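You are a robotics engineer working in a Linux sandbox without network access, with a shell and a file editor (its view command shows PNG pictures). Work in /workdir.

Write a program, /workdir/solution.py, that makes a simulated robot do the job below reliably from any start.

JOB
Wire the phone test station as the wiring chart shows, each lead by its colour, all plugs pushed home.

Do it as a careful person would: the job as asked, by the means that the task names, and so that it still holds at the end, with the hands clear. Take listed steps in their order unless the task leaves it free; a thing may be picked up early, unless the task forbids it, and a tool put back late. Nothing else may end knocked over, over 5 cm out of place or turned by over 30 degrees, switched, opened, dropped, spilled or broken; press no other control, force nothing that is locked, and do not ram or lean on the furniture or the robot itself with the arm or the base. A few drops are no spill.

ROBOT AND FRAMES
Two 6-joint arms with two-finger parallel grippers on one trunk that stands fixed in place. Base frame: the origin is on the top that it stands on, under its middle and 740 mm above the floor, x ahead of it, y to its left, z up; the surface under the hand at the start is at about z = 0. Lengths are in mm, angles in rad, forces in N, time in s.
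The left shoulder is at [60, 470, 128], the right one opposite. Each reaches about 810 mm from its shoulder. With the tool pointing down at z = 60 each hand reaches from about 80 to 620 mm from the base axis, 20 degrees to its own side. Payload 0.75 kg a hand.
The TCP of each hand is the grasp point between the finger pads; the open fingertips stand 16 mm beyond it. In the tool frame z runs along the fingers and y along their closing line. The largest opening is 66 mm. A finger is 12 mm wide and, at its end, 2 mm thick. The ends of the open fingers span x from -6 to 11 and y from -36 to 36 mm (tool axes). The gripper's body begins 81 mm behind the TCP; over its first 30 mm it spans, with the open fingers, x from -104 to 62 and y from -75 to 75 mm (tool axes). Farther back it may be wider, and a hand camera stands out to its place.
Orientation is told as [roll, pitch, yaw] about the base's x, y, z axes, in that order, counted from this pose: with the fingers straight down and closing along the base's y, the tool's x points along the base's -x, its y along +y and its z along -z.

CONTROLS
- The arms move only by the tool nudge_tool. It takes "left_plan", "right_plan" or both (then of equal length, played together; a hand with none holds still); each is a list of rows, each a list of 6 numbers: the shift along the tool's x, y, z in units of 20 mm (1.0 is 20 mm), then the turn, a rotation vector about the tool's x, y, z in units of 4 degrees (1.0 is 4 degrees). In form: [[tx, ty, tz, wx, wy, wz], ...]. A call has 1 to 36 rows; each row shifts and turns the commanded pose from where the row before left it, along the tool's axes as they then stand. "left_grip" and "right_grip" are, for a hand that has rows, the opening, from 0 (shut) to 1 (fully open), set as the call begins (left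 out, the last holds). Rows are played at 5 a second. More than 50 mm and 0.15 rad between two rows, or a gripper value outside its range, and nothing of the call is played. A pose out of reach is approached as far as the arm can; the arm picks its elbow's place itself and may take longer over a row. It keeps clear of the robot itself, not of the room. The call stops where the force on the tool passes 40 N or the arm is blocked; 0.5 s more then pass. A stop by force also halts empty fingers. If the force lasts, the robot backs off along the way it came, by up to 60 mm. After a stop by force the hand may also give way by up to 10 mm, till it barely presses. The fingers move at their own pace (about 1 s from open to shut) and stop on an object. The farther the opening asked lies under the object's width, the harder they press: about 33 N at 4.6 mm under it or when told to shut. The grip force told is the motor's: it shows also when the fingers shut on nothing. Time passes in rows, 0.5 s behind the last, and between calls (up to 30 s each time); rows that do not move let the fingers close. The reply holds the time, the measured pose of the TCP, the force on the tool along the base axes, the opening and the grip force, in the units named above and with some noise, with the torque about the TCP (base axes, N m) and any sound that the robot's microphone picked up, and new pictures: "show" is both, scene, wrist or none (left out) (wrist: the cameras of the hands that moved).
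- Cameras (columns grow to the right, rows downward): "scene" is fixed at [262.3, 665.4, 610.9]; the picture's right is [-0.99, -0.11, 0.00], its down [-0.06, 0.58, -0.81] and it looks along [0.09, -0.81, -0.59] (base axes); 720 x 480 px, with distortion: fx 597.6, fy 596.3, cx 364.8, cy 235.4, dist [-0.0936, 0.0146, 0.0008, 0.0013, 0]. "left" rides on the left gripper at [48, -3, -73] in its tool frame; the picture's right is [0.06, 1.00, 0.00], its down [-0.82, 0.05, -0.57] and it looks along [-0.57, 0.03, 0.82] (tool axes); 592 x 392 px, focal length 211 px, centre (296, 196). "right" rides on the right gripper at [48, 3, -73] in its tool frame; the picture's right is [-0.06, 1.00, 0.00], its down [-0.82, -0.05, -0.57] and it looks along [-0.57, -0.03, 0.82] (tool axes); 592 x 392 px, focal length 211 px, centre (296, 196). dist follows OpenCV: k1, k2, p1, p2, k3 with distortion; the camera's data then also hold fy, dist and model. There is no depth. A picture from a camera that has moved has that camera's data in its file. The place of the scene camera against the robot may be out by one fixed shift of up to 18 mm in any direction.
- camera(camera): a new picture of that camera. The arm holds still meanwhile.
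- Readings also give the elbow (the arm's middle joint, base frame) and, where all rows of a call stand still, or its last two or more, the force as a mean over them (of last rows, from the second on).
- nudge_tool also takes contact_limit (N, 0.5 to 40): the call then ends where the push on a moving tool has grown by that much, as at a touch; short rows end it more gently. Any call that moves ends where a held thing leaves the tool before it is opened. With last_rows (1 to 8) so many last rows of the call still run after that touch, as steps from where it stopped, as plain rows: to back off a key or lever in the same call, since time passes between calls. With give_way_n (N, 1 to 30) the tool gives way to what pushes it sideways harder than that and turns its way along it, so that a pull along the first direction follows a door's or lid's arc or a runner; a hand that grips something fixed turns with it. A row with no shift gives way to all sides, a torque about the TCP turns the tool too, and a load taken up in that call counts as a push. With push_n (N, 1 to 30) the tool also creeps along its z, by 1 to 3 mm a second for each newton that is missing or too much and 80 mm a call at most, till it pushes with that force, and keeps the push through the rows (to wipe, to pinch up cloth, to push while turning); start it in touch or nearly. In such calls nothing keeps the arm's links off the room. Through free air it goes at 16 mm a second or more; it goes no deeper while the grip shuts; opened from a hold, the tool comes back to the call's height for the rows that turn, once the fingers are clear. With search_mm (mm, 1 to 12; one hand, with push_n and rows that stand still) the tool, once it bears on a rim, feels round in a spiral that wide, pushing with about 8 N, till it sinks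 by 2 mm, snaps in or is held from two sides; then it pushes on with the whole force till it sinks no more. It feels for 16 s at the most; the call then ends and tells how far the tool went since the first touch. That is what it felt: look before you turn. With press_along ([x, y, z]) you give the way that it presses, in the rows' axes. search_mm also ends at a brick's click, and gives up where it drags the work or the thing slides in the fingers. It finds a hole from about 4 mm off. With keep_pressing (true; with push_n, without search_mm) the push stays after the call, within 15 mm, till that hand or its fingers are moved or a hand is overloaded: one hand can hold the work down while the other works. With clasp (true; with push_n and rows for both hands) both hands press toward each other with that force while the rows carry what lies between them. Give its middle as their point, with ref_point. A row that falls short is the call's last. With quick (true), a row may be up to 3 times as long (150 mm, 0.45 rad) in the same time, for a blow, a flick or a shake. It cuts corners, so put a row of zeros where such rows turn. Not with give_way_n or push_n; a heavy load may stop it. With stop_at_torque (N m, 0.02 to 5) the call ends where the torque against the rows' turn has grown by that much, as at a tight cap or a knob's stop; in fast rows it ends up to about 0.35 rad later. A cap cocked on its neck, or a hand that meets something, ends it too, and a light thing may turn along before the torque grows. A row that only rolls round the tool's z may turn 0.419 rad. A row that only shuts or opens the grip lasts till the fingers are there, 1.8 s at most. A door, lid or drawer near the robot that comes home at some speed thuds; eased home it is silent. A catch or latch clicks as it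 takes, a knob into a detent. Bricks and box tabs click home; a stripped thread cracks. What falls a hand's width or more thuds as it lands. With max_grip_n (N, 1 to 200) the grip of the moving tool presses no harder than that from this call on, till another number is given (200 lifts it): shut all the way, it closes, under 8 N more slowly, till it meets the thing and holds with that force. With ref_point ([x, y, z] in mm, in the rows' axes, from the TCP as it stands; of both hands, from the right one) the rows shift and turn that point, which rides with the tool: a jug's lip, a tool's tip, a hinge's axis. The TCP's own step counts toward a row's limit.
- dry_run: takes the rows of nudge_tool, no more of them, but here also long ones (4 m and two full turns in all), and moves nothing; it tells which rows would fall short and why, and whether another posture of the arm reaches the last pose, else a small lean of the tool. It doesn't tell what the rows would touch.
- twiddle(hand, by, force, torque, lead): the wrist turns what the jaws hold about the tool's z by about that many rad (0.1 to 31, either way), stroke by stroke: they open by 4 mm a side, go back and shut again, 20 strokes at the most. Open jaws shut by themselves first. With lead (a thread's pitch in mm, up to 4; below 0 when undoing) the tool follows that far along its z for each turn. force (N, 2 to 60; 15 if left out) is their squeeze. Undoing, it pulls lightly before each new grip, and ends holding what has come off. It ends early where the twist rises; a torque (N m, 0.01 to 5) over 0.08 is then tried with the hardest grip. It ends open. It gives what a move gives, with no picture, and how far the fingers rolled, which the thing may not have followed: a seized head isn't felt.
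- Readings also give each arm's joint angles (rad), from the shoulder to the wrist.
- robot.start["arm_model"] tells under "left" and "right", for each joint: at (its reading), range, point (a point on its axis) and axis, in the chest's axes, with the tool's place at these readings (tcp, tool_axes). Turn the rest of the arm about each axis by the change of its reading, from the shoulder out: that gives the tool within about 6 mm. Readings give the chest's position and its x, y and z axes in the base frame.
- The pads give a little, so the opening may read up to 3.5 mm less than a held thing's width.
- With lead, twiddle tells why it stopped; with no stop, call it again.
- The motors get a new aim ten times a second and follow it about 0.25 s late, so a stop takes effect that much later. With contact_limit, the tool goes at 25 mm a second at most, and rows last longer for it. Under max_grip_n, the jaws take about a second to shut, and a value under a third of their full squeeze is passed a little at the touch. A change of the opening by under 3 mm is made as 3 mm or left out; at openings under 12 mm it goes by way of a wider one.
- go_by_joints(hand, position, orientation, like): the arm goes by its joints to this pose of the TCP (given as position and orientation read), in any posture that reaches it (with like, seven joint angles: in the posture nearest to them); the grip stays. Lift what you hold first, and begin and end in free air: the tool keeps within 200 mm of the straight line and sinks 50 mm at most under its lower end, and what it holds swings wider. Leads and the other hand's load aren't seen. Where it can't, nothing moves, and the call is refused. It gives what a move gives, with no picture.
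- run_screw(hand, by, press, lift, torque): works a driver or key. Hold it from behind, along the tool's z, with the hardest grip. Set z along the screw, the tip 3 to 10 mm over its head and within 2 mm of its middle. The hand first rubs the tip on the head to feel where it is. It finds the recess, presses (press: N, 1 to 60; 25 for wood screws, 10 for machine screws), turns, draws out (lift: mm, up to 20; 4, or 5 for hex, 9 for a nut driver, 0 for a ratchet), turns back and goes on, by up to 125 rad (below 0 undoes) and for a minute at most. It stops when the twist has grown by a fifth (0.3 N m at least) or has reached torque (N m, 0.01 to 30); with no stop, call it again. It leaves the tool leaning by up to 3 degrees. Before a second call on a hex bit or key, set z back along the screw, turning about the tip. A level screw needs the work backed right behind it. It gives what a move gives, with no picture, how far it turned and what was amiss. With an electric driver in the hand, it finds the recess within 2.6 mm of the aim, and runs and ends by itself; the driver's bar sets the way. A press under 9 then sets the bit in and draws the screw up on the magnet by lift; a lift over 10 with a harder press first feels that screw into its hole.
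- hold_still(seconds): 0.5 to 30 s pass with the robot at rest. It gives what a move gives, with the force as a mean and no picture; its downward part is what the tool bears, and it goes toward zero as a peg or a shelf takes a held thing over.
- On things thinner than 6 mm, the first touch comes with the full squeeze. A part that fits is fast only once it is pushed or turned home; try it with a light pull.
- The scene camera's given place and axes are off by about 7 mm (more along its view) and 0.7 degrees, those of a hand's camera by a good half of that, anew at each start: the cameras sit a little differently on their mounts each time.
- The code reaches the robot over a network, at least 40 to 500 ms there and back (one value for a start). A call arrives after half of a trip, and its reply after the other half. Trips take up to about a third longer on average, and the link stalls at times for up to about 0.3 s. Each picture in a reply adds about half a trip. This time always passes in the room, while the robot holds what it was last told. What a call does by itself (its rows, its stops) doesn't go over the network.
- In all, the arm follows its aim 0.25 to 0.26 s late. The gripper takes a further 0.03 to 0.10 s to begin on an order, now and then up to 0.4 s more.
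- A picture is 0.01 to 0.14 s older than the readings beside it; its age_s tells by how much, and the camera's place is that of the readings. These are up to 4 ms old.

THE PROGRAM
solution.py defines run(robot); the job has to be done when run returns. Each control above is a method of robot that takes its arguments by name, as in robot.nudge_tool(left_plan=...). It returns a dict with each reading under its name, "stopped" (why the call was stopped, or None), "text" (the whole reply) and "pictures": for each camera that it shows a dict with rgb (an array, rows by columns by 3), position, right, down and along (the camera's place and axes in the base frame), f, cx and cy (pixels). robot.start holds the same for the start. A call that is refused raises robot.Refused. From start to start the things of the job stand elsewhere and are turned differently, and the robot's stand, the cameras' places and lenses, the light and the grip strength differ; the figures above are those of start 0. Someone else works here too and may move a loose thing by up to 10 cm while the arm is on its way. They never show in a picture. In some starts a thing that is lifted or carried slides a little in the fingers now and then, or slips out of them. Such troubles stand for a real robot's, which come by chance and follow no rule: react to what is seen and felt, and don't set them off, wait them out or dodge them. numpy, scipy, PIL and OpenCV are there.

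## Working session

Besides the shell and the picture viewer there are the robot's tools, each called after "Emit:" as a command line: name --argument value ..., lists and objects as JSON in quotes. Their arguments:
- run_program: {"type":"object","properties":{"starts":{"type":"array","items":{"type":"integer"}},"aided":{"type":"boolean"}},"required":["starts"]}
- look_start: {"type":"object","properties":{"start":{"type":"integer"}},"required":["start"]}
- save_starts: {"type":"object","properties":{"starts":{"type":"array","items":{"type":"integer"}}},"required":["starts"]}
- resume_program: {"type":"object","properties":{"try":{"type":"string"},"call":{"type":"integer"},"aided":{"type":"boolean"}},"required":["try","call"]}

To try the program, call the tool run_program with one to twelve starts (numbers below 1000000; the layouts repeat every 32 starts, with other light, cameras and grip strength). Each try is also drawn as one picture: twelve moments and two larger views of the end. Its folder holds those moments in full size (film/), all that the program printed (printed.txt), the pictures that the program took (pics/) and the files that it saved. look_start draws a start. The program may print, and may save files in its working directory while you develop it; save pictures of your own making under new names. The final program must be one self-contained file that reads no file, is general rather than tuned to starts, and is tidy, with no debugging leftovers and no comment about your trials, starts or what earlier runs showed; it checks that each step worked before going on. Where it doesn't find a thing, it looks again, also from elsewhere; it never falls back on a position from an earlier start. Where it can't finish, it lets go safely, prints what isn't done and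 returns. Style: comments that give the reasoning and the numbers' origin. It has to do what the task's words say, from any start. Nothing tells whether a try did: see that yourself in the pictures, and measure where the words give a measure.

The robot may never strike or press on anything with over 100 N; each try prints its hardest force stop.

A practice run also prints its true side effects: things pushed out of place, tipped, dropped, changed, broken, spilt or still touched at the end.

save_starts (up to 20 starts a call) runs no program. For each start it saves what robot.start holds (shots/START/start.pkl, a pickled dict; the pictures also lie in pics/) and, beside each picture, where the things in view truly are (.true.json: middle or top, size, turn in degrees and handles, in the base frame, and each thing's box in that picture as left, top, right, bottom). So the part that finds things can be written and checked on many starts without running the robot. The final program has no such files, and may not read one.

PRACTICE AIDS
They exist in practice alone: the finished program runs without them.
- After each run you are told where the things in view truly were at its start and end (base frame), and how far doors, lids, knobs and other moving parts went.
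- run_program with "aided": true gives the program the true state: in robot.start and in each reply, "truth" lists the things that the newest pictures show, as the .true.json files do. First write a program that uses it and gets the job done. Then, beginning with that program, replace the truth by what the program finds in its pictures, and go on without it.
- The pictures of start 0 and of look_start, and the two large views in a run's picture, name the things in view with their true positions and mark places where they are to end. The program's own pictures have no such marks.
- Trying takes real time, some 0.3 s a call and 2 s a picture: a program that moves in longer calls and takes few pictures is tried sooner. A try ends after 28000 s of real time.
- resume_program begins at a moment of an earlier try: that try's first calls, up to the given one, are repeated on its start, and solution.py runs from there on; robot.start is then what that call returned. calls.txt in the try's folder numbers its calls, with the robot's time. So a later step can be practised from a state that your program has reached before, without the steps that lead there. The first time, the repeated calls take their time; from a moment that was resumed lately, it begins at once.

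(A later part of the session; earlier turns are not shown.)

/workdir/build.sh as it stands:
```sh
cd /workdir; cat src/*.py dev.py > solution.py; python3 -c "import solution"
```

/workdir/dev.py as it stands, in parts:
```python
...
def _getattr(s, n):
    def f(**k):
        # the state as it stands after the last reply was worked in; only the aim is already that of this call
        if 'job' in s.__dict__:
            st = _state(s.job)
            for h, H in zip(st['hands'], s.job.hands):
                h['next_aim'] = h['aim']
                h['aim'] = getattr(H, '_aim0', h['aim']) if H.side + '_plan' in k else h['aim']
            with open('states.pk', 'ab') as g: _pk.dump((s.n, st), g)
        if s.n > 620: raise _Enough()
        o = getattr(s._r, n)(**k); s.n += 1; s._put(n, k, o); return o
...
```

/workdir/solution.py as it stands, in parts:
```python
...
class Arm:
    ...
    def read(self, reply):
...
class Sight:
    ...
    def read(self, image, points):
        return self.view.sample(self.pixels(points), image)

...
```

```bash
cd /workdir && sed -n 400,660p src/h_job.py
```

```text
                if all(np.linalg.norm(pose[:3, 3] - tether) < 330 for tether in tethers) \
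                        and self.reaches(hand, 0, pose) and self.passable(hand, poses + [pose]):
                    poses.append(pose)
                    break
        note("   swing", *[pose[:3, 3].round() for pose in poses])
        if poses:
            self.go(hand, *poses, pace=25)

    def pull_for(self, sight, clutter, grip, plug):
        """How far to draw a lead back before lifting it: till the nose is out from under other
        cables, but not so far that the fingers drag a plugged lead along and pull it out."""
        kind, spot = plug.kind, plug.foot @ grip.place
        if self.crossed(sight, clutter, plug.foot, -8, kind.nose, kind.width / 2) < 5:
            return 6
        wanted = np.linalg.norm(grip.place[:2, 3]) + kind.nose + 6
        for pull in np.arange(24, wanted, 6):
            if self.crossed(sight, clutter, spot, 6 - pull, 12 - pull, grip.width / 2 + 6) > 6:
                return pull
        return wanted

    def check_way(self, hand):
        """In free air the force reads up to 5 N."""
        if np.linalg.norm(hand.force) > 7:
            raise Setback("something is in the fingers' way")

    def check_grip(self, grip):
        if grip.hand.opening < grip.shut - 2.5:
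            raise Setback("the plug has slipped out of the fingers")

    def askew(self, grip):
        """Whether the pads fail to lie flat on the plug's sides. They give by some 0.6 mm."""
        return abs(grip.hand.opening + 0.6 - grip.width) > 0.7

    def check_free(self, grip):
        """A cable that has come up between the fingers lies on the plug's top."""
        sight, kind = Sight(self.view(grip.hand), self.world.camera(grip.hand), {}), self.held.kind
        top = lattice(np.arange(2 - kind.length, -1), np.arange(1.5, kind.width - 1) - kind.width / 2, [kind.height / 2])
        top = apply(self.world.tool(grip.hand) @ self.held.pose, top)
        top = top[sight.view.sees(sight.pixels(top))]
        share = np.mean(sight.read(np.float32(sight.foreign(self.held.colour)), top)) if len(top) else 0.0
        note("   free", self.robot.n, len(top), round(share, 2))
        if share > 0.2:
            raise Setback("another cable lies on the plug")

    def let_go(self, hand, above=None):
        """Opens the fingers, and rises above where they are or above another pose."""
        self.held, opening = None, min(hand.opening + 12, 66)
        # A rolled hand has to rise as it opens, or its lower finger would press on the bench.
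        rise = max(0, -apply(self.world.tool(hand), gripper_points(opening))[:, 2].min())
        hand.play([shifted(hand.aim, rise * Z)] * 3, grip=opening)
        above = self.world.tool(hand) if above is None else above
        self.go(hand, shifted(above, 45 * Z - 10 * above[:3, 2]), pace=15)

    def resting(self, tool, height):
        """This pose of the tool, moved up or down till the held plug or an opened finger is that high over the bench."""
        kind = self.held.kind
        points = np.vstack([apply(self.held.pose, np.vstack([kind.nose_corners, *kind.parts])),
                            gripper_points(self.busy.opening + 12)])
        return shifted(tool, Z * (height - apply(tool, points)[:, 2].min()))

    def set_down(self, hand, pose):
        """Goes the last way down in two steps, as something may lie there and the arm is stiff."""
        for height in (7, 0):
            if hand.force[2] < 7:
                self.go(hand, shifted(pose, height * Z), pace=7, free=False)

    def on_edge(self, hand):
        """Whether the pads lie on the held plug's top and bottom."""
        return hand.opening < self.held.kind.height + 1.5

    def tilt(self, hand):
        """How far a hand has to roll to take the held plug by its sides; beyond 0.7 rad it would meet the bench."""
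        if self.on_edge(hand):
            return 0.0
        tool = self.world.tool(hand)
        roll = Sight(self.view(hand), self.world.camera(hand), {}).tilt(self.held.at(tool @ self.held.pose))
        note("   tilt", self.robot.n, round(np.degrees(roll)), round(np.degrees(np.arcsin(tool[2, 1]))))
        return np.clip(np.arcsin(tool[2, 1]) + roll, -0.7, 0.7)

    def lay_down(self, grip, spot):
        """A plug that stands on its side is tipped by 50 degrees, so that it falls flat. Either face up is
        all the same to the sockets, but the cable may resist one of the two ways."""
        hand, level = grip.hand, self.resting(grip.pose(spot), 2)
        self.travel(hand, shifted(level, 14 * Z), 85)
        self.check_grip(grip)
        goals = [level]
        if self.on_edge(hand):
            # With less lean the rolled gripper clears the bench.
            rolled = [self.resting(frame(about_z(spot.heading) @ turn(X * roll) @ tool_axes(0, lean), level[:3, 3]), 4)
                      for roll in np.outer(self.chance.permutation([-1, 1]), (0.9, 0.7)).ravel()
                      for lean in (grip.lean, min(grip.lean, 0))]
            goals = [pose for pose in rolled if self.reaches(hand, 20, pose) and self.passable(hand, [pose])] + goals
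            note("   tip", len(goals), round(np.degrees(np.arcsin(goals[0][2, 1]))))
        self.set_down(hand, goals[0])
        self.seen[spot.colour, spot.kind] = spot
        self.let_go(hand, level if len(goals) > 1 else None)

    def recover(self):
        """Lays down what is held, clear of the station and of other plugs, and lifts the open hand. A plug
        that has swung in the fingers mustn't be set on its tail, as the cable would keep the kink."""
        hand = self.busy
        try:
            if self.held and hand.opening > 1:
                here = self.world.tool(hand)
                here = shifted(here, -X * np.clip((here @ self.held.pose)[0, 3] + 55 - self.world.state[0], 0, 55))
                asides = [shifted(here, aside * Y) for aside in (0, 45, -45)]
                here = next((pose for pose in asides if self.reaches(hand, 20, pose) and all(
                    np.linalg.norm((pose[:3, 3] - other.middle)[:2]) > 38 for other in self.seen.values())), here)
                self.go(hand, here, self.resting(here, 21), pace=12, free=False)
                self.set_down(hand, self.resting(here, 7))
        except Setback:
            pass
        self.held = None
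        try:
            if self.world.tool(hand)[2, 3] < 75 or hand.opening < 20:
                self.let_go(hand)
        except Setback:
            hand.play([shifted(hand.aim, 40 * Z)] * 2)

    # ------------------------------------------------------------ plugging in

    def before(self, mouth, distance):
        """The tool's pose with the held plug's nose this far before a mouth."""
        return mouth @ along(-self.held.kind.nose - distance) @ invert(self.held.pose)

    def tip(self, mouth):
        """Where the held plug's nose is, in a mouth's frame."""
        return apply(invert(mouth) @ self.world.tool(self.busy) @ self.held.pose, (self.held.kind.nose, 0, 0))

    def farther(self, hand, ahead):
        """Takes the held plug to be that much farther ahead. Pictures leave a doubt mainly along
        the line of sight, so it is moved along that."""
        ray = apply(self.held.pose, self.held.kind.nose * X) - hand.mount[:3, 3]
        self.held.pose = shifted(self.held.pose, ray * ahead / (ray @ self.held.pose[:3, 0]))

    def see_held(self, grip, socket, asides):
        """Sees how the plug sits in the fingers, with the pale bench behind it. Tells whether it could."""
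        hand, mouth = grip.hand, self.mouth(socket)[:3, 3]
        poses = [frame(tool_axes(0, lean), (mouth[0] - back, mouth[1] - aside * hand.sign, 60)) for aside in asides
                 for lean, back in ((0.1, 100), (0.25, 115), (0.1, 80), (0.4, 120), (0.4, 80))]
        height = 60 if abs(self.world.tool(hand)[1, 3] - mouth[1]) < 30 else 90
        pose = next((pose for pose in poses if self.reaches(hand, 0, pose) and self.route(hand, pose, height)),
                    self.before(self.mouth(socket), 30))
        self.travel(hand, pose, height, show="wrist")
        self.check_grip(grip)
        tool = self.world.tool(hand)
        sight = Sight(hand.view(1), self.world.camera(hand), self.world.devices())
        plug = sight.between_pads(self.held.at(tool @ self.held.pose))
        note("   held", self.robot.n, round(plug.merit, 2), gap(np.eye(4), invert(tool @ self.held.pose) @ plug.pose) * [1, 1, 1, 57, 57, 57])
        # Once a plug has swung by over 15 degrees between the pads, its fit can't be trusted.
        if plug.merit < 0.5 or abs(gap(self.held.pose, invert(tool) @ plug.pose)[4]) > 0.26:
            return False
        self.held = plug.at(invert(tool) @ plug.pose)
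        return True

    def size_up(self, grip, socket):
        """Sees how the plug sits in the fingers, and then finds the socket. The lead's other plug may
        lie behind the held one and spoil the fit, so that is tried at a second place."""
        hand = grip.hand
        if self.askew(grip) or not any(self.see_held(grip, socket, asides) for asides in ((0, 40, 80), (50, -45, 95))):
            raise Setback("the plug doesn't sit well in the fingers")
        if not self.reaches(hand, grip.width, self.before(self.mouth(socket), -socket.kind.nose)):
            raise Setback("the plug sits too askew in the fingers")

        for distance in (40, 18) if self.passable(hand, [self.before(self.mouth(socket), 40)]) else (18, 14):
            self.go(hand, self.before(self.mouth(socket), distance), pace=12, show="wrist")
            sight = self.look(hand)
            found = socket.find(sight.view, sight.camera, self.mouth(socket))
            note("   socket", self.robot.n, round(socket.score, 2), self.world.fit, None if found is None else socket.moved)
            if found is not None:
                self.world.pin(hand, sight.view, socket.place[:3, 3], found)

    def line_up(self, grip, mouth):
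        """Brings the nose before the mouth. The last stretch is always gone forward, as friction
        makes any small move in which a joint turns back go wrong by a millimetre or two."""
        for _ in range(5):
            self.go(grip.hand, self.before(mouth, 12), self.before(mouth, 3), pace=4)
            note("      nose", self.tip(mouth), grip.hand.force)
            touching = grip.hand.force @ mouth[:3, 0] < -4
            if touching or np.hypot(*self.tip(mouth)[1:]) < 0.8:
                break
        self.check_grip(grip)
        return touching or np.hypot(*self.tip(mouth)[1:]) < 2

    def push(self, hand, rest, mouth, force):
        """Pushes along the socket's axis; `rest` is the aim at which the tool wouldn't press."""
        hand.play([hand.pressing(rest, mouth[:3, 0] * force * share) for share in (0.85, 0.93, 1, 1)])
        note("      push", force, self.held and self.tip(mouth), hand.force, hand.heard, hand.halted and hand.halted[:60])

    def press(self, hand, mouth):
        """Pushes the plug in, ever harder while the mouth holds its nose from the sides. Tells
        whether it is in; if not, the hand draws back."""
        inward, nose, hand.heard = mouth[:3, 0], self.held.kind.nose, ""
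        first, wedged = self.tip(mouth), False
        touch = shifted(hand.aim, inward * max(0, -0.5 - first[0]))
        hand.play([touch] * 2 + [hand.pressing(touch, inward * force) for force in (1, 2, 3, 4, 5, 6, 6)])
        loaded = entry = self.tip(mouth)
        note("      load", self.robot.n, loaded, hand.force, hand.halted)
        if loaded[0] > -0.6:
            # Pushed round in a circle, a nose that has missed the mouth slides away on the front.
            hand.play([hand.pressing(touch, mouth[:3, :3] @ (6, 3.5 * np.cos(angle), 3.5 * np.sin(angle)))
                       for angle in np.linspace(0, 2 * np.pi, 13)] + [hand.pressing(touch, 6 * inward)] * 2)
            note("      wiggle", self.tip(mouth), hand.force, hand.halted)
            entry = min(loaded, self.tip(mouth), key=lambda tip: np.hypot(*tip[1:]))
        for force in (9, 13, 17, 21, 25, 29):
            tip = self.tip(mouth)
            rest = shifted(touch, inward * max(0, tip[0] - max(first[0], -0.5)))
            if "snap" in hand.heard:
                # The snap comes up to a millimetre before the end of the way.
                self.push(hand, rest, mouth, min(max(force + 2, 19), 29))
                break
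            if not -0.6 < tip[0] < nose + 2.5 or np.hypot(*tip[1:]) > 3 or np.hypot(*(tip - entry)[1:]) > 1.7:
                break
            self.push(hand, rest, mouth, force)
            # Reaching far across, the arm is blocked at some 20 N. If the nose is in, the nearer hand takes over.
            wedged = hand.halted and self.tip(mouth)[0] > max(2.4, loaded[0] + 1.5)
            if wedged:
                break
        hand.relax()
        note("   press", self.robot.n, hand.heard, self.tip(mouth), hand.force, "WEDGED" * bool(wedged))
        if wedged or "snap" in hand.heard:
            return True
        if not -0.6 < loaded[0] < 2.2:
            # The nose met the front early or late. Under this load it should have read 0.5 mm.
            self.farther(hand, np.clip(0.5 - loaded[0], -4, 4))
        for _ in range(2):
            self.go(hand, shifted(self.world.tool(hand), -inward * (14 + max(0, self.tip(mouth)[0]))), pace=6, free=False)
            if self.tip(mouth)[0] < -6:
                return False
        hand.relax()        # the socket holds the plug against a pull
        return True

    def insert(self, grip, socket):
        """The mouth takes the nose within a millimetre, so it is tried at spots about that far apart.
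        A miss may shift the plug in the fingers, so it is sized up each time."""
        self.farther(grip.hand, 0.6 if socket.kind is WIDE else 1.2)    # noses meet the front that much earlier than seen
        for aside in ((0, 0), (0, 0), (0, 1.1), (0, -1.1), self.chance.uniform(-1.8, 1.8, 2)):
            self.size_up(grip, socket)
            mouth = self.mouth(socket) @ shifted(np.eye(4), (0, *aside))
            note("   peck", aside)
            if self.line_up(grip, mouth) and self.press(grip.hand, mouth):
                self.home[socket] = self.held.colour
                self.let_go(grip.hand)
                if "snap" not in grip.hand.heard:
                    self.inspect(socket, doubtful=True)
                return
        raise Setback("the plug doesn't go in")

    def connect(self, colour, socket, zone=(-np.inf, np.inf)):
        """Finds the plug, frees it or passes it to the other hand if need be, and pushes it home.
        Where the socket's y is not within `zone`, the plug is only laid down in the zone."""
        mouth, shun, rolled = self.mouth(socket)[:3, 3], [], []
        near, roll, parking = None, 0.0, outside(zone, mouth[1]) > 0
        for _ in range(10):
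            if socket in self.home:
                return
            grip = None
            try:
                sight, plug = self.locate(colour, socket, near)
                if plug is None:
                    return self.glimpse and self.stir(*self.glimpse)
```

```bash
cd /workdir && sed -n 660,900p src/h_job.py; cat src/z_main.py; cat xc.py devx.py
```

```text
                    return self.glimpse and self.stir(*self.glimpse)
                if parking and outside(zone, plug.middle[1]) < 12:
                    self.seen[colour, socket.kind] = plug
                    return
                near, trail = plug.middle, sight.trail(plug)
                clutter = sight.clutter(plug, trail)
                plug = plug.lying(0, roll) if roll else plug
                grip = None if parking else self.direct_grip(plug, socket, roll)
                note(self.robot.n, colour, socket.name, plug.middle[:2].round(), round(np.degrees(plug.heading)), "merit", round(plug.merit, 2), "crossed", round(self.crossed(sight, clutter, plug.foot, -plug.kind.length - 3, plug.kind.nose, plug.kind.width / 2 + 7)), grip and (grip.hand.side, grip.lean, round(grip.roll, 2)), "PARK %s" % np.round(zone) if parking else "")
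                spot = None
                if not grip or any(np.linalg.norm((plug.foot @ grip.place)[:2, 3] - old) < 14 for old in shun):
                    grip = self.shifting_grip(sight, clutter, plug, trail, np.clip(mouth[1], *zone), shun)
                    if not grip.on_body:
                        self.drag(sight, clutter, grip, plug)
                        continue
                    spot = self.free_spot(sight, grip, plug, socket, zone, roll)
                    note("   spot", spot.middle[:2].round(), round(np.degrees(spot.heading)))
                    if parking and outside(zone, spot.middle[1]) > max(12, outside(zone, plug.middle[1]) - 25):
                        self.seen[colour, socket.kind] = plug
                        return      # the zone is out of reach
                pull = self.pull_for(sight, clutter, grip, plug)
                note("   pull", round(pull))
                self.take(grip, plug)
                if spot is None and self.askew(grip):
                    roll = self.tilt(grip.hand)
                    if roll and sum(other.distance(plug) < 25 for other in rolled) < 2 and self.direct_grip(plug.lying(0, roll), socket, roll):
                        rolled.append(plug)
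                        self.let_go(grip.hand)
                        continue
                    self.awkward.append(plug)
                self.lift(grip, pull)
                if spot is None and (grip.shallow or self.askew(grip)):
                    spot = self.free_spot(sight, grip, plug, socket, zone, roll)
                    note("   spot", spot.middle[:2].round(), round(np.degrees(spot.heading)))
                toward = spot.middle if spot else mouth - 100 * X
                if np.isfinite(zone).any() and abs(toward[1] - plug.middle[1]) > 80:
                    self.swing(grip.hand, toward)
                if spot:
                    self.lay_down(grip, spot)
                else:
                    self.insert(grip, socket)
            except Setback as setback:
                note("SETBACK", self.robot.n, setback)
                if self.held:
                    near = (self.world.tool(self.busy) @ self.held.pose)[:3, 3]
                elif grip:
                    shun.append((plug.foot @ grip.place)[:2, 3])
                self.recover()
                if grip is None:
                    return      # work on the other plugs may yet bring this one within reach

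    # ------------------------------------------------------------ keeping the leads apart

    def loose_ends(self, colour):
        """A lead's plugs that are found lying loose, by their sockets."""
        plugs = {}
        for socket in (SOCKETS[name] for name in WIRING[colour] if SOCKETS[name] not in self.home):
            plug = self.locate(colour, socket)[1]
            if plug:
                self.seen[colour, socket.kind] = plugs[socket] = plug
        return plugs

    def ends(self, colour):
        """A lead's open sockets. Where both are, the plug that lies farther their way is first,
        so that it doesn't pass over the other and twist the lead."""
        sockets = [SOCKETS[name] for name in WIRING[colour] if SOCKETS[name] not in self.home]
        places = {socket: plug.middle[1] for socket, plug in self.loose_ends(colour).items()} if len(sockets) == 2 else {}
        way = np.sign(sum(self.mouth(socket)[1, 3] - y for socket, y in places.items()))
        return sorted(sockets, key=lambda socket: -way * places[socket] if socket in places else np.inf)

    def sweep(self):
        """Looks over all the leads. Gives their crossings, by the upper and the lower lead."""
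        crossings, rows = {}, [70, 170, 270]
        for aside in (135, 0, -135):
            for back in rows:
                spot = np.r_[self.world.state[:2] + (-back, aside), 0]
                sight = self.look_down(spot, self.nearer_first(spot))
                for pair in NEIGHBOURS + [pair[::-1] for pair in NEIGHBOURS] if sight else ():
                    for crossing in sight.crossings(*pair):
                        if crossing[0] < self.world.state[0]:
                            crossings.setdefault(pair, []).append(crossing)
                if sight:
                    self.remember(sight, None)
            rows.reverse()
        note("sweep", self.robot.n, *[f"{a}/{b} {np.round(spots)[:, :2].tolist()}" for (a, b), spots in crossings.items()])
        return {pair: np.mean(spots, axis=0) for pair, spots in crossings.items()}

    def unlink(self, upper, lower, rear):
        """Parts two loops that are linked: at the front `upper` lies on `lower`, and at `rear` under
        it. Its plug is laid between the other's two, which takes the front crossing away."""
        others = list(self.loose_ends(lower).values())
        plugs = self.loose_ends(upper)
        if len(others) < 2 or len(plugs) < 2:
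            return
        between = (others[0].middle + others[1].middle) / 2
        socket = min(plugs, key=lambda socket: abs(plugs[socket].middle[1] - between[1]))
        plug = self.locate(upper, socket, plugs[socket].middle)[1]
        if plug is None:
            return
        axes = about_z(np.angle(sum(np.exp(1j * other.heading) for other in others)))
        front = between + axes[:, 0] * ((rear - between) @ axes[:, 0] + np.linalg.norm(plug.pose[:3, 3] - rear))
        ways = lattice(np.arange(0, 101, 10), (0, -0.4, 0.4, -0.8, 0.8))
        for back, yaw in sorted(ways, key=lambda way: way[0] + 60 * abs(way[1])):
            spot = plug.at(frame(about_z(yaw) @ axes, (*(front - back * axes[:, 0])[:2], plug.kind.height / 2)))
            for hand, lean in itertools.product(self.nearer_first(spot.middle), (0.3, 0.5, 0.1)):
                grip = Grip(hand, lean, plug.kind)
                if spot.pose[0, 3] < self.world.state[0] - 35 and self.can_hold(grip, spot) and self.can_hold(grip, plug):
                    note(self.robot.n, upper, socket.name, plug.middle[:2].round(), "UNLINK crossed 0", spot.middle[:2].round())
                    self.take(grip, plug)
                    self.lift(grip, 6)
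                    return self.lay_down(grip, spot)

    def pass_over(self, upper, lower):
        """Takes both ends of a lead across its neighbour, to the side on which it is to end up, before either
        end of that is moved. Else the two would link, and the one could draw the other's plugs out."""
        ours, theirs = ([self.mouth(SOCKETS[name])[1, 3] for name in WIRING[colour]] for colour in (upper, lower))
        way = np.sign(sum(ours) - sum(theirs))
        limit = max((way * plug.middle[1] + 35 for plug in self.loose_ends(lower).values()), default=-1e3)
        # Should that lead have been dragged beyond the upper one's sockets, it has to come back over it anyway.
        limit = min(limit, max(way * y for y in ours) + 60)
        note("pass", upper, lower, round(way * limit))
        for socket in self.ends(upper):
            self.connect(upper, socket, sorted((way * limit, way * np.inf)))

    def sort_out(self):
        """The leads lie black, yellow, blue, red from the left, and end up yellow, black, red, blue. Two
        pairs thus change places, and a lead that lies on another has to be the one to move.
        Gives the order in which the leads then lie free to be plugged in."""
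        for last in (False, False, True):
            on = self.attempt(self.sweep) or {}
            links = [pair for pair in on if pair[::-1] in on and on[pair][0] > on[pair[::-1]][0]]
            if last or not links:
                break
            for pair in links:
                self.attempt(self.unlink, *pair, on[pair[::-1]])
        # Black or red can only go inward once the other side has made room there.
        if ("black", "yellow") in on:
            passes = [("blue", "red"), ("black", "yellow")]
        elif ("red", "blue") in on:
            passes = [("yellow", "black"), ("red", "blue")]
        elif ("yellow", "blue") in on:
            passes = [("yellow", "black"), ("blue", "red")]
        elif ("yellow", "black") in on:
            passes = [("blue", "red"), ("yellow", "black")]
        else:
            passes = [("blue", "red"), ("black", "yellow")]
        for upper, lower in passes:
            self.attempt(self.pass_over, upper, lower)
            if upper == "blue":
                # This plug lies where the black lead is going to hang.
                self.attempt(self.connect, "red", SOCKETS["meter OUT"])
        return [colour for pair in passes[::-1] for colour in pair[::-1]]

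    # ------------------------------------------------------------ checking the work

    def inspect(self, socket, doubtful=False):
        """Looks whether a plug is home, as work on other leads may have tugged at it. One that
        stands out, or never snapped, is pushed again. Tells whether all was well."""
        plugs, shares = [], []
        for shift in ((0, 0, 0), (-25, 25, 0), (-25, -25, 0)):
            spot = apply(self.mouth(socket), -12 * X)
            sight = self.look_down(spot + shift, self.nearer_first(spot))
            seated = Plug(self.home[socket], socket.kind, self.mouth(socket))
            plug = sight.in_socket(seated)
            plugs.append(plug.at(invert(seated.pose) @ plug.pose, plug.merit))
            shares.append(sight.share(seated))
            note("inspect", self.robot.n, socket.name, round(plug.merit, 2), round(-plugs[-1].pose[0, 3], 1), round(np.degrees(plug.heading)), sight.share(seated), self.world.fit)
            if plug.merit > 0.65:
                break
        plug = max(plugs, key=lambda plug: plug.merit)
        if plug.merit < 0.4 and any(share is not None and share < 0.6 for share in shares):
            del self.home[socket]
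            return False
        # A plug that is home shows its body 0 to 1.3 mm before the mouth.
        if not doubtful and (plug.merit < 0.4 or plug.pose[0, 3] > -1.7 and abs(plug.heading) < 0.09):
            return True
        self.push_again(plug.at(self.mouth(socket) @ plug.pose), socket)
        return False

    def push_again(self, plug, socket):
        """Takes a plug that hangs in its socket, sets it straight and pushes it home."""
        grip = self.direct_grip(plug, socket)
        if grip is None:
            raise Setback("no hand can take the plug in its socket")
        hand = grip.hand
        self.take(grip, plug)
        self.held = None        # whatever happens, it is to be left in the socket
        mouth = self.mouth(socket)
        straighten = frame(about_z(self.world.state[2] - plug.heading), (0, 0, 0))
        self.go(hand, mouth @ straighten @ invert(mouth) @ self.world.tool(hand), pace=3, free=False)
        rest = hand.aim
        for force in (8, 16, 22, 27):
            self.push(hand, rest, mouth, force)
        hand.relax()
        self.let_go(hand)

    def attempt(self, step, *arguments):
        """Runs a step; after a setback the hand is made safe."""
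        try:
            return step(*arguments)
        except (Setback, self.robot.Refused) as setback:
            note("SETBACK", self.robot.n, setback)
            self.recover()
            return False

    def run(self):
        sound = []
        if any(self.attempt(self.survey) for _ in range(2)):
            order = self.sort_out()
            for _ in range(5):
                for colour in order:
                    for socket in self.attempt(self.ends, colour) or []:
                        self.attempt(self.connect, colour, socket)
                sound = [socket for socket in SOCKETS.values() if socket in self.home and self.attempt(self.inspect, socket)]
                if len(sound) == len(SOCKETS):
                    break
        self.attempt(self.call, None)
        for colour, names in WIRING.items():
            for name in names:
                if SOCKETS[name] not in sound:
                    print(f"Not done: the {colour} lead isn't seen to be home in {name}.")
        print("home", len(self.home), "calls", self.robot.n)  # DEV


def run(robot):
    Job(robot).run()
def bed(robot):
    for run, n, colour, name in [("038_start140", 321, "black", "computer PHONE"), ("038_start140", 272, "black", "computer PHONE"),
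                                 ("038_start152", 402, "red", "green phone"), ("031_start86", 302, "yellow", "battery reader LINK"),
                                 ("030_start48", 430, "blue", "meter IN"), ("029_start36", 285, "black", "computer PHONE"),
                                 ("037_start108", 143, "black", "pink phone"), ("038_start152", 308, "red", "green phone")]:
        t = [float(l.split()[1]) for l in open(f'/workdir/runs/{run}/calls.txt') if l.split()[0] == str(n)][0]
        if abs(t - robot.start['t']) < 0.6:
            self = resume(robot, run, n); self.held = None
            print("bed", run, n)
            return self, colour, SOCKETS[name]
    raise RuntimeError(robot.start['t'])

def run(robot):
    self, colour, socket = bed(robot)
    self.connect(colour, socket)
    print('HOME', socket in self.home)
    print(''.join(l for l in open('notes.txt') if not any(w in l for w in ('saw', 'look', 'down [', 'nose', 'wiggle', 'push', 'socket', 'pull', 'free', 'peck', 'load'))))


# ---- experiment helpers
def deg(g): return np.r_[g[:3], np.degrees(g[3:])]
def resume(robot, run, n):
    with open(f'/workdir/runs/{run}/states.pk', 'rb') as f:
        while True:
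            k, s = _pk.load(f)
            if k == n: break
    robot = _Rec(robot); job = _restore(robot, s, robot.start); robot.__dict__['job'] = job
    return job
_resume = resume
def resume(robot, run, n):
    job = _resume(robot, run, n)
    for H in job.hands:
        if not hasattr(H, 'sag'): H.sag = H.lag.mean(0); H.adrift = False
    return job
```

```bash
cd /workdir && sed -i 's/if s.n > 620:/if s.n > 850:/' dev.py && sh build.sh && cp -r src src_run043 && python3 -c "import ast;ast.parse(open('solution.py').read())"
```

```text
(no output)
```

Emit:
run_program --starts '[204,214,215,216,212,208,196,192,193,194,195,197]' --aided true

```text
start 204: the program ran to its end; ended at 1030 s after 499 calls; force stops 0; side effects: none; picture: runs/043_start204/film.png
truly, at the start (base frame, mm): yellow test lead middle [269.0, 45.0, 3.0]; wide yellow plug middle [385.0, 5.0, 5.0], turned -126.0 degrees; narrow yellow plug middle [342.0, -50.0, 4.0], turned -125.0 degrees; black test lead middle [278.0, 125.0, 3.0]; wide black plug middle [368.0, 205.0, 5.0], turned -65.0 degrees; narrow black plug middle [398.0, 142.0, 4.0], turned -65.0 degrees; red test lead middle [165.0, -195.0, 2.0]; wide red plug middle [280.0, -232.0, 5.0], turned -124.0 degrees; narrow red plug middle [240.0, -289.0, 4.0], turned -124.0 degrees; blue test lead middle [217.0, -77.0, 2.0]; wide blue plug middle [335.0, -103.0, 5.0], turned -119.0 degrees; narrow blue plug middle [300.0, -164.0, 4.0], turned -119.0 degrees; wiring chart middle [667.0, -74.0, 162.0], turned -91.0 degrees
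truly, at the end (base frame, mm): yellow test lead middle [326.0, 141.0, 22.0]; wide yellow plug middle [430.0, 98.0, 40.0], turned -90.0 degrees; narrow yellow plug middle [429.0, 185.0, 40.0], turned -89.0 degrees; black test lead middle [329.0, -40.0, 33.0]; wide black plug middle [429.0, 42.0, 40.0], turned -90.0 degrees; narrow black plug middle [429.0, -150.0, 40.0], turned -90.0 degrees; red test lead middle [353.0, -120.0, 31.0]; wide red plug middle [430.0, -241.0, 40.0], turned -89.0 degrees; narrow red plug middle [429.0, -50.0, 40.0], turned -90.0 degrees; blue test lead middle [325.0, -324.0, 21.0]; wide blue plug middle [430.0, -365.0, 40.0], turned -90.0 degrees; narrow blue plug middle [429.0, -289.0, 40.0], turned -89.0 degrees; yellow cloth middle [382.0, 523.0, 25.0], its own corners [[423.0, 411.0, 3.0], [407.0, 519.0, 11.0], [269.0, 598.0, 3.0], [467.0, 587.0, 3.0]], 27% lying open
home 8 calls 499

start 214: the program ran to its end; ended at 758 s after 375 calls; force stops 0; side effects: none; picture: runs/043_start214/film.png
truly, at the start (base frame, mm): yellow test lead middle [141.0, 118.0, 4.0]; wide yellow plug middle [243.0, 178.0, 5.0], turned -74.0 degrees; narrow yellow plug middle [261.0, 111.0, 4.0], turned -74.0 degrees; black test lead middle [111.0, 235.0, 2.0]; wide black plug middle [189.0, 328.0, 5.0], turned -56.0 degrees; narrow black plug middle [226.0, 269.0, 4.0], turned -56.0 degrees; red test lead middle [75.0, -163.0, 2.0]; wide red plug middle [193.0, -132.0, 5.0], turned -92.0 degrees; narrow red plug middle [189.0, -202.0, 4.0], turned -92.0 degrees; blue test lead middle [-13.0, 131.0, 2.0]; wide blue plug middle [108.0, 129.0, 5.0], turned -108.0 degrees; narrow blue plug middle [86.0, 62.0, 4.0],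 turned -108.0 degrees; yellow cloth middle [232.0, 673.0, 25.0], its own corners [[273.0, 561.0, 3.0], [257.0, 669.0, 11.0], [119.0, 748.0, 3.0], [317.0, 737.0, 3.0]], 27% lying open; wiring chart middle [527.0, 144.0, 162.0], turned -92.0 degrees; power bank shell middle [215.0, -825.0, 17.0], turned 0.0 degrees
truly, at the end (base frame, mm): yellow test lead middle [191.0, 253.0, 24.0]; wide yellow plug middle [280.0, 248.0, 40.0], turned -90.0 degrees; narrow yellow plug middle [279.0, 335.0, 40.0], turned -90.0 degrees; black test lead middle [179.0, 118.0, 20.0]; wide black plug middle [280.0, 192.0, 40.0], turned -91.0 degrees; narrow black plug middle [279.0, 0.0, 40.0], turned -91.0 degrees; red test lead middle [200.0, 6.0, 22.0]; wide red plug middle [280.0, -91.0, 40.0], turned -92.0 degrees; narrow red plug middle [279.0, 100.0, 40.0], turned -90.0 degrees; blue test lead middle [175.0, -172.0, 20.0]; wide blue plug middle [280.0, -215.0, 39.0], turned -91.0 degrees; narrow blue plug middle [279.0, -139.0, 40.0], turned -89.0 degrees; yellow cloth middle [232.0, 673.0, 25.0], its own corners [[273.0, 561.0, 3.0], [257.0, 669.0, 11.0], [119.0, 748.0, 3.0], [317.0, 737.0, 3.0]], 27% lying open; wiring chart middle [527.0, 144.0, 162.0], turned -92.0 degrees
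home 8 calls 375

start 215: the program ran to its end; ended at 686 s after 335 calls; force stops 0; side effects: none; picture: runs/043_start215/film.png
truly, at the start (base frame, mm): yellow test lead middle [64.0, 101.0, 3.0]; wide yellow plug middle [184.0, 77.0, 5.0], turned -118.0 degrees; narrow yellow plug middle [148.0, 16.0, 5.0], turned -118.0 degrees; black test lead middle [108.0, 192.0, 2.0]; wide black plug middle [229.0, 202.0, 5.0], turned -102.0 degrees; narrow black plug middle [213.0, 134.0, 4.0], turned -102.0 degrees; red test lead middle [83.0, -267.0, 2.0]; wide red plug middle [164.0, -177.0, 5.0], turned -59.0 degrees; narrow red plug middle [199.0, -237.0, 4.0], turned -59.0 degrees; blue test lead middle [156.0, 9.0, 2.0]; wide blue plug middle [278.0, 10.0, 5.0], turned -107.0 degrees; narrow blue plug middle [256.0, -57.0, 4.0], turned -107.0 degrees; wiring chart middle [515.0, 5.0, 162.0], turned -95.0 degrees
truly, at the end (base frame, mm): yellow test lead middle [176.0, 190.0, 22.0]; wide yellow plug middle [280.0, 148.0, 40.0], turned -90.0 degrees; narrow yellow plug middle [279.0, 235.0, 40.0], turned -90.0 degrees; black test lead middle [174.0, -4.0, 21.0]; wide black plug middle [280.0, 92.0, 40.0], turned -90.0 degrees; narrow black plug middle [279.0, -100.0, 40.0], turned -92.0 degrees; red test lead middle [195.0, -98.0, 23.0]; wide red plug middle [280.0, -191.0, 40.0], turned -91.0 degrees; narrow red plug middle [279.0, 0.0, 40.0], turned -90.0 degrees; blue test lead middle [208.0, -223.0, 15.0]; wide blue plug middle [279.0, -314.0, 39.0], turned -92.0 degrees; narrow blue plug middle [279.0, -239.0, 40.0], turned -90.0 degrees
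home 8 calls 335

start 216: the program ran to its end; ended at 2329 s after 764 calls; force stops 0; side effects: none; picture: runs/043_start216/film.png
truly, at the start (base frame, mm): yellow test lead middle [252.0, 36.0, 3.0]; wide yellow plug middle [330.0, 130.0, 5.0], turned -57.0 degrees; narrow yellow plug middle [368.0, 71.0, 4.0], turned -57.0 degrees; black test lead middle [243.0, 307.0, 2.0]; wide black plug middle [360.0, 270.0, 5.0], turned -125.0 degrees; narrow black plug middle [317.0, 214.0, 4.0], turned -125.0 degrees; red test lead middle [205.0, -233.0, 2.0]; wide red plug middle [286.0, -143.0, 5.0], turned -59.0 degrees; narrow red plug middle [321.0, -204.0, 4.0], turned -59.0 degrees; blue test lead middle [272.0, -54.0, 4.0]; wide blue plug middle [363.0, -6.0, 5.0], turned -60.0 degrees; narrow blue plug middle [397.0, -67.0, 4.0], turned -60.0 degrees; wiring chart middle [658.0, 72.0, 162.0], turned -92.0 degrees
truly, at the end (base frame, mm): yellow test lead middle [325.0, 240.0, 24.0]; wide yellow plug middle [430.0, 199.0, 40.0], turned -91.0 degrees; narrow yellow plug middle [429.0, 285.0, 41.0], turned -90.0 degrees; black test lead middle [378.0, 159.0, 23.0]; wide black plug middle [430.0, 142.0, 41.0], turned 90.0 degrees; narrow black plug middle [470.0, 180.0, 66.0], turned -50.0 degrees; red test lead middle [338.0, -26.0, 36.0]; wide red plug middle [427.0, -139.0, 40.0], turned -95.0 degrees; narrow red plug middle [429.0, 50.0, 40.0], turned -89.0 degrees; blue test lead middle [342.0, -117.0, 13.0]; wide blue plug middle [430.0, -265.0, 40.0], turned -91.0 degrees; narrow blue plug middle [218.0, 30.0, 4.0], turned 82.0 degrees
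Not done: the red lead isn't seen to be home in meter OUT.
Not done: the blue lead isn't seen to be home in meter IN.
home 7 calls 764

start 212: the program ran to its end; ended at 614 s after 301 calls; force stops 0; side effects: none; picture: runs/043_start212/film.png
truly, at the start (base frame, mm): yellow test lead middle [206.0, 92.0, 3.0]; wide yellow plug middle [343.0, 103.0, 5.0], turned -99.0 degrees; narrow yellow plug middle [292.0, 29.0, 4.0], turned -95.0 degrees; black test lead middle [227.0, 288.0, 2.0]; wide black plug middle [342.0, 248.0, 5.0], turned -126.0 degrees; narrow black plug middle [299.0, 192.0, 4.0], turned -126.0 degrees; red test lead middle [193.0, -129.0, 2.0]; wide red plug middle [313.0, -108.0, 5.0], turned -97.0 degrees; narrow red plug middle [303.0, -177.0, 4.0], turned -97.0 degrees; blue test lead middle [155.0, 26.0, 2.0]; wide blue plug middle [268.0, 72.0, 5.0], turned -88.0 degrees; narrow blue plug middle [273.0, 1.0, 4.0], turned -85.0 degrees; wiring chart middle [662.0, 83.0, 162.0], turned -88.0 degrees
truly, at the end (base frame, mm): yellow test lead middle [378.0, 179.0, 36.0]; wide yellow plug middle [430.0, 198.0, 40.0], turned -90.0 degrees; narrow yellow plug middle [429.0, 285.0, 40.0], turned -88.0 degrees; black test lead middle [324.0, 45.0, 20.0]; wide black plug middle [430.0, 142.0, 40.0], turned -89.0 degrees; narrow black plug middle [429.0, -50.0, 40.0], turned -90.0 degrees; red test lead middle [346.0, -48.0, 23.0]; wide red plug middle [430.0, -141.0, 40.0], turned -91.0 degrees; narrow red plug middle [429.0, 50.0, 40.0], turned -89.0 degrees; blue test lead middle [325.0, -231.0, 21.0]; wide blue plug middle [430.0, -265.0, 39.0], turned -91.0 degrees; narrow blue plug middle [429.0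, -189.0, 40.0], turned -90.0 degrees; yellow cloth middle [381.0, 623.0, 25.0], its own corners [[423.0, 511.0, 3.0], [407.0, 619.0, 11.0], [269.0, 698.0, 3.0], [467.0, 687.0, 3.0]], 27% lying open
home 8 calls 301

start 208: the program ran to its end; ended at 570 s after 291 calls; force stops 0; side effects: none; picture: runs/043_start208/film.png
truly, at the start (base frame, mm): yellow test lead middle [130.0, 68.0, 2.0]; wide yellow plug middle [241.0, 117.0, 5.0], turned -83.0 degrees; narrow yellow plug middle [249.0, 48.0, 4.0], turned -83.0 degrees; black test lead middle [116.0, 224.0, 2.0]; wide black plug middle [234.0, 255.0, 5.0], turned -92.0 degrees; narrow black plug middle [230.0, 185.0, 4.0], turned -92.0 degrees; red test lead middle [169.0, -247.0, 2.0]; wide red plug middle [269.0, -178.0, 5.0], turned -72.0 degrees; narrow red plug middle [290.0, -245.0, 4.0], turned -72.0 degrees; blue test lead middle [126.0, -98.0, 2.0]; wide blue plug middle [205.0, -6.0, 5.0], turned -58.0 degrees; narrow blue plug middle [241.0, -66.0, 4.0], turned -58.0 degrees; wiring chart middle [572.0, 31.0, 162.0], turned -92.0 degrees; yellow cloth middle [281.0, 623.0, 25.0], its own corners [[323.0, 511.0, 3.0], [307.0, 619.0, 11.0], [169.0, 698.0, 3.0], [367.0, 687.0, 3.0]], 27% lying open
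truly, at the end (base frame, mm): yellow test lead middle [226.0, 244.0, 21.0]; wide yellow plug middle [330.0, 198.0, 39.0], turned -90.0 degrees; narrow yellow plug middle [329.0, 285.0, 40.0], turned -90.0 degrees; black test lead middle [224.0, 46.0, 21.0]; wide black plug middle [330.0, 142.0, 41.0], turned -90.0 degrees; narrow black plug middle [329.0, -50.0, 40.0], turned -90.0 degrees; red test lead middle [244.0, -49.0, 24.0]; wide red plug middle [330.0, -141.0, 40.0], turned -90.0 degrees; narrow red plug middle [329.0, 50.0, 40.0], turned -90.0 degrees; blue test lead middle [225.0, -222.0, 22.0]; wide blue plug middle [331.0, -265.0, 40.0], turned -90.0 degrees; narrow blue plug middle [329.0, -189.0, 40.0], turned -90.0 degrees; yellow cloth middle [281.0, 623.0, 25.0], its own corners [[323.0, 511.0, 3.0], [307.0, 619.0, 11.0], [169.0, 698.0, 3.0], [367.0, 687.0, 3.0]], 27% lying open
home 8 calls 291

start 196: the program ran to its end; ended at 1260 s after 568 calls; force stops 0; side effects: none; picture: runs/043_start196/film.png
truly, at the start (base frame, mm): yellow test lead middle [147.0, 99.0, 2.0]; wide yellow plug middle [266.0, 124.0, 5.0], turned -95.0 degrees; narrow yellow plug middle [258.0, 55.0, 4.0], turned -95.0 degrees; black test lead middle [173.0, 273.0, 2.0]; wide black plug middle [287.0, 316.0, 5.0], turned -86.0 degrees; narrow black plug middle [290.0, 246.0, 4.0], turned -86.0 degrees; red test lead middle [168.0, -203.0, 2.0]; wide red plug middle [285.0, -171.0, 5.0], turned -92.0 degrees; narrow red plug middle [282.0, -241.0, 4.0], turned -92.0 degrees; blue test lead middle [78.0, 83.0, 3.0]; wide blue plug middle [199.0, 82.0, 5.0], turned -108.0 degrees; narrow blue plug middle [177.0, 14.0, 4.0], turned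 -105.0 degrees; wiring chart middle [575.0, 80.0, 162.0], turned -92.0 degrees; yellow cloth middle [281.0, 623.0, 25.0], its own corners [[323.0, 511.0, 3.0], [307.0, 619.0, 11.0], [169.0, 698.0, 3.0], [367.0, 687.0, 3.0]], 27% lying open
truly, at the end (base frame, mm): yellow test lead middle [286.0, 293.0, 27.0]; wide yellow plug middle [330.0, 198.0, 40.0], turned -91.0 degrees; narrow yellow plug middle [329.0, 285.0, 42.0], turned 90.0 degrees; black test lead middle [224.0, 50.0, 20.0]; wide black plug middle [330.0, 142.0, 40.0], turned -90.0 degrees; narrow black plug middle [329.0, -49.0, 40.0], turned -93.0 degrees; red test lead middle [244.0, -49.0, 25.0]; wide red plug middle [330.0, -141.0, 40.0], turned -90.0 degrees; narrow red plug middle [329.0, 50.0, 40.0], turned -90.0 degrees; blue test lead middle [226.0, -218.0, 21.0]; wide blue plug middle [330.0, -265.0, 39.0], turned -91.0 degrees; narrow blue plug middle [329.0, -189.0, 41.0], turned -90.0 degrees; yellow cloth middle [281.0, 623.0, 25.0], its own corners [[323.0, 511.0, 3.0], [307.0, 619.0, 11.0], [169.0, 698.0, 3.0], [367.0, 687.0, 3.0]], 27% lying open
home 8 calls 568

start 192: the program ran to its end; ended at 733 s after 321 calls; force stops 0; side effects: none; picture: runs/043_start192/film.png
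truly, at the start (base frame, mm): yellow test lead middle [218.0, 50.0, 2.0]; wide yellow plug middle [338.0, 67.0, 5.0], turned -99.0 degrees; narrow yellow plug middle [327.0, -2.0, 4.0], turned -99.0 degrees; black test lead middle [280.0, 153.0, 2.0]; wide black plug middle [391.0, 204.0, 5.0], turned -82.0 degrees; narrow black plug middle [399.0, 134.0, 4.0], turned -82.0 degrees; red test lead middle [145.0, -144.0, 3.0]; wide red plug middle [260.0, -106.0, 5.0], turned -88.0 degrees; narrow red plug middle [261.0, -176.0, 5.0], turned -88.0 degrees; blue test lead middle [291.0, -171.0, 2.0]; wide blue plug middle [375.0, -82.0, 5.0], turned -60.0 degrees; narrow blue plug middle [408.0, -144.0, 4.0], turned -60.0 degrees; wiring chart middle [644.0, -98.0, 162.0], turned -98.0 degrees
truly, at the end (base frame, mm): yellow test lead middle [326.0, 185.0, 21.0]; wide yellow plug middle [430.0, 148.0, 40.0], turned -90.0 degrees; narrow yellow plug middle [429.0, 235.0, 40.0], turned -90.0 degrees; black test lead middle [324.0, -5.0, 21.0]; wide black plug middle [430.0, 92.0, 41.0], turned -90.0 degrees; narrow black plug middle [429.0, -100.0, 40.0], turned -90.0 degrees; red test lead middle [346.0, -96.0, 23.0]; wide red plug middle [430.0, -191.0, 41.0], turned -91.0 degrees; narrow red plug middle [429.0, 0.0, 40.0], turned -89.0 degrees; blue test lead middle [325.0, -281.0, 21.0]; wide blue plug middle [430.0, -315.0, 40.0], turned -90.0 degrees; narrow blue plug middle [429.0, -239.0, 40.0], turned -90.0 degrees
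home 8 calls 321

start 193: the program ran to its end; ended at 598 s after 292 calls; force stops 0; side effects: none; picture: runs/043_start193/film.png
truly, at the start (base frame, mm): yellow test lead middle [123.0, 101.0, 2.0]; wide yellow plug middle [241.0, 129.0, 5.0], turned -93.0 degrees; narrow yellow plug middle [236.0, 59.0, 4.0], turned -93.0 degrees; black test lead middle [149.0, 302.0, 2.0]; wide black plug middle [270.0, 299.0, 5.0], turned -108.0 degrees; narrow black plug middle [247.0, 233.0, 4.0], turned -108.0 degrees; red test lead middle [130.0, -253.0, 2.0]; wide red plug middle [225.0, -178.0, 5.0], turned -69.0 degrees; narrow red plug middle [249.0, -244.0, 4.0], turned -69.0 degrees; blue test lead middle [178.0, -152.0, 2.0]; wide blue plug middle [268.0, -76.0, 5.0], turned -61.0 degrees; narrow blue plug middle [301.0, -138.0, 4.0], turned -61.0 degrees; wiring chart middle [542.0, 12.0, 162.0], turned -95.0 degrees
truly, at the end (base frame, mm): yellow test lead middle [226.0, 243.0, 22.0]; wide yellow plug middle [330.0, 198.0, 40.0], turned -90.0 degrees; narrow yellow plug middle [329.0, 285.0, 40.0], turned -90.0 degrees; black test lead middle [224.0, 45.0, 20.0]; wide black plug middle [330.0, 142.0, 40.0], turned -90.0 degrees; narrow black plug middle [329.0, -50.0, 40.0], turned -90.0 degrees; red test lead middle [244.0, -49.0, 24.0]; wide red plug middle [330.0, -141.0, 40.0], turned -90.0 degrees; narrow red plug middle [329.0, 50.0, 40.0], turned -90.0 degrees; blue test lead middle [225.0, -217.0, 23.0]; wide blue plug middle [330.0, -265.0, 40.0], turned -90.0 degrees; narrow blue plug middle [329.0, -189.0, 40.0], turned -90.0 degrees; yellow cloth middle [282.0, 623.0, 25.0], its own corners [[323.0, 511.0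, 3.0], [307.0, 619.0, 11.0], [169.0, 698.0, 3.0], [367.0, 687.0, 3.0]], 27% lying open
home 8 calls 292

start 194: the program ran to its end; ended at 652 s after 299 calls; force stops 0; side effects: none; picture: runs/043_start194/film.png
truly, at the start (base frame, mm): yellow test lead middle [181.0, 147.0, 2.0]; wide yellow plug middle [301.0, 162.0, 5.0], turned -100.0 degrees; narrow yellow plug middle [288.0, 93.0, 4.0], turned -100.0 degrees; black test lead middle [168.0, 281.0, 2.0]; wide black plug middle [288.0, 299.0, 5.0], turned -98.0 degrees; narrow black plug middle [277.0, 230.0, 4.0], turned -98.0 degrees; red test lead middle [129.0, -288.0, 2.0]; wide red plug middle [204.0, -192.0, 5.0], turned -55.0 degrees; narrow red plug middle [243.0, -250.0, 4.0], turned -55.0 degrees; blue test lead middle [185.0, -16.0, 2.0]; wide blue plug middle [297.0, 31.0, 5.0], turned -84.0 degrees; narrow blue plug middle [303.0, -39.0, 4.0], turned -84.0 degrees; wiring chart middle [540.0, -53.0, 162.0], turned -96.0 degrees
truly, at the end (base frame, mm): yellow test lead middle [226.0, 237.0, 21.0]; wide yellow plug middle [330.0, 198.0, 40.0], turned -90.0 degrees; narrow yellow plug middle [329.0, 285.0, 40.0], turned -90.0 degrees; black test lead middle [224.0, 45.0, 19.0]; wide black plug middle [330.0, 142.0, 40.0], turned -90.0 degrees; narrow black plug middle [329.0, -50.0, 40.0], turned -90.0 degrees; red test lead middle [244.0, -48.0, 24.0]; wide red plug middle [330.0, -141.0, 40.0], turned -91.0 degrees; narrow red plug middle [329.0, 50.0, 40.0], turned -89.0 degrees; blue test lead middle [225.0, -222.0, 21.0]; wide blue plug middle [330.0, -265.0, 39.0], turned -91.0 degrees; narrow blue plug middle [329.0, -189.0, 41.0], turned -90.0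 degrees
home 8 calls 299

start 195: the program ran to its end; ended at 723 s after 341 calls; force stops 0; side effects: none; picture: runs/043_start195/film.png
truly, at the start (base frame, mm): yellow test lead middle [97.0, 99.0, 2.0]; wide yellow plug middle [202.0, 161.0, 5.0], turned -76.0 degrees; narrow yellow plug middle [217.0, 92.0, 4.0], turned -76.0 degrees; black test lead middle [159.0, 314.0, 2.0]; wide black plug middle [279.0, 335.0, 5.0], turned -97.0 degrees; narrow black plug middle [269.0, 265.0, 4.0], turned -97.0 degrees; red test lead middle [107.0, -234.0, 2.0]; wide red plug middle [216.0, -181.0, 5.0], turned -81.0 degrees; narrow red plug middle [226.0, -250.0, 4.0], turned -81.0 degrees; blue test lead middle [151.0, -72.0, 2.0]; wide blue plug middle [271.0, -52.0, 5.0], turned -97.0 degrees; narrow blue plug middle [261.0, -121.0, 4.0], turned -97.0 degrees; wiring chart middle [533.0, 94.0, 162.0], turned -91.0 degrees; yellow cloth middle [282.0, 623.0, 25.0], its own corners [[323.0, 511.0, 3.0], [307.0, 619.0, 11.0], [169.0, 698.0, 3.0], [367.0, 687.0, 3.0]], 27% lying open
truly, at the end (base frame, mm): yellow test lead middle [227.0, 236.0, 22.0]; wide yellow plug middle [330.0, 198.0, 40.0], turned -90.0 degrees; narrow yellow plug middle [329.0, 285.0, 41.0], turned -90.0 degrees; black test lead middle [224.0, 45.0, 20.0]; wide black plug middle [330.0, 142.0, 40.0], turned -90.0 degrees; narrow black plug middle [329.0, -50.0, 40.0], turned -90.0 degrees; red test lead middle [240.0, -48.0, 30.0]; wide red plug middle [330.0, -141.0, 40.0], turned -90.0 degrees; narrow red plug middle [329.0, 50.0, 39.0], turned -90.0 degrees; blue test lead middle [225.0, -226.0, 23.0]; wide blue plug middle [330.0, -265.0, 40.0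], turned -91.0 degrees; narrow blue plug middle [329.0, -189.0, 40.0], turned -90.0 degrees; yellow cloth middle [282.0, 623.0, 25.0], its own corners [[323.0, 511.0, 3.0], [307.0, 619.0, 11.0], [169.0, 698.0, 3.0], [367.0, 687.0, 3.0]], 27% lying open; wiring chart middle [533.0, 94.0, 162.0], turned -91.0 degrees
home 8 calls 341

start 197: the program ran to its end; ended at 789 s after 340 calls; force stops 0; side effects: none; picture: runs/043_start197/film.png
truly, at the start (base frame, mm): yellow test lead middle [204.0, 137.0, 4.0]; wide yellow plug middle [323.0, 136.0, 5.0], turned -110.0 degrees; narrow yellow plug middle [305.0, 67.0, 4.0], turned -108.0 degrees; black test lead middle [286.0, 201.0, 2.0]; wide black plug middle [369.0, 292.0, 5.0], turned -59.0 degrees; narrow black plug middle [401.0, 230.0, 4.0], turned -59.0 degrees; red test lead middle [156.0, -154.0, 2.0]; wide red plug middle [272.0, -119.0, 5.0], turned -90.0 degrees; narrow red plug middle [271.0, -189.0, 4.0], turned -90.0 degrees; blue test lead middle [170.0, 2.0, 2.0]; wide blue plug middle [291.0, 3.0, 5.0], turned -107.0 degrees; narrow blue plug middle [270.0, -64.0, 4.0], turned -107.0 degrees; wiring chart middle [646.0, -65.0, 162.0], turned -94.0 degrees
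truly, at the end (base frame, mm): yellow test lead middle [327.0, 230.0, 23.0]; wide yellow plug middle [430.0, 198.0, 40.0], turned -90.0 degrees; narrow yellow plug middle [429.0, 285.0, 40.0], turned -89.0 degrees; black test lead middle [324.0, 45.0, 20.0]; wide black plug middle [430.0, 142.0, 40.0], turned -90.0 degrees; narrow black plug middle [429.0, -50.0, 40.0], turned -90.0 degrees; red test lead middle [337.0, -46.0, 33.0]; wide red plug middle [430.0, -141.0, 40.0], turned -90.0 degrees; narrow red plug middle [429.0, 50.0, 40.0], turned -90.0 degrees; blue test lead middle [325.0, -230.0, 20.0]; wide blue plug middle [430.0, -265.0, 40.0], turned -91.0 degrees; narrow blue plug middle [429.0, -189.0, 40.0], turned -90.0 degrees
home 8 calls 340
```

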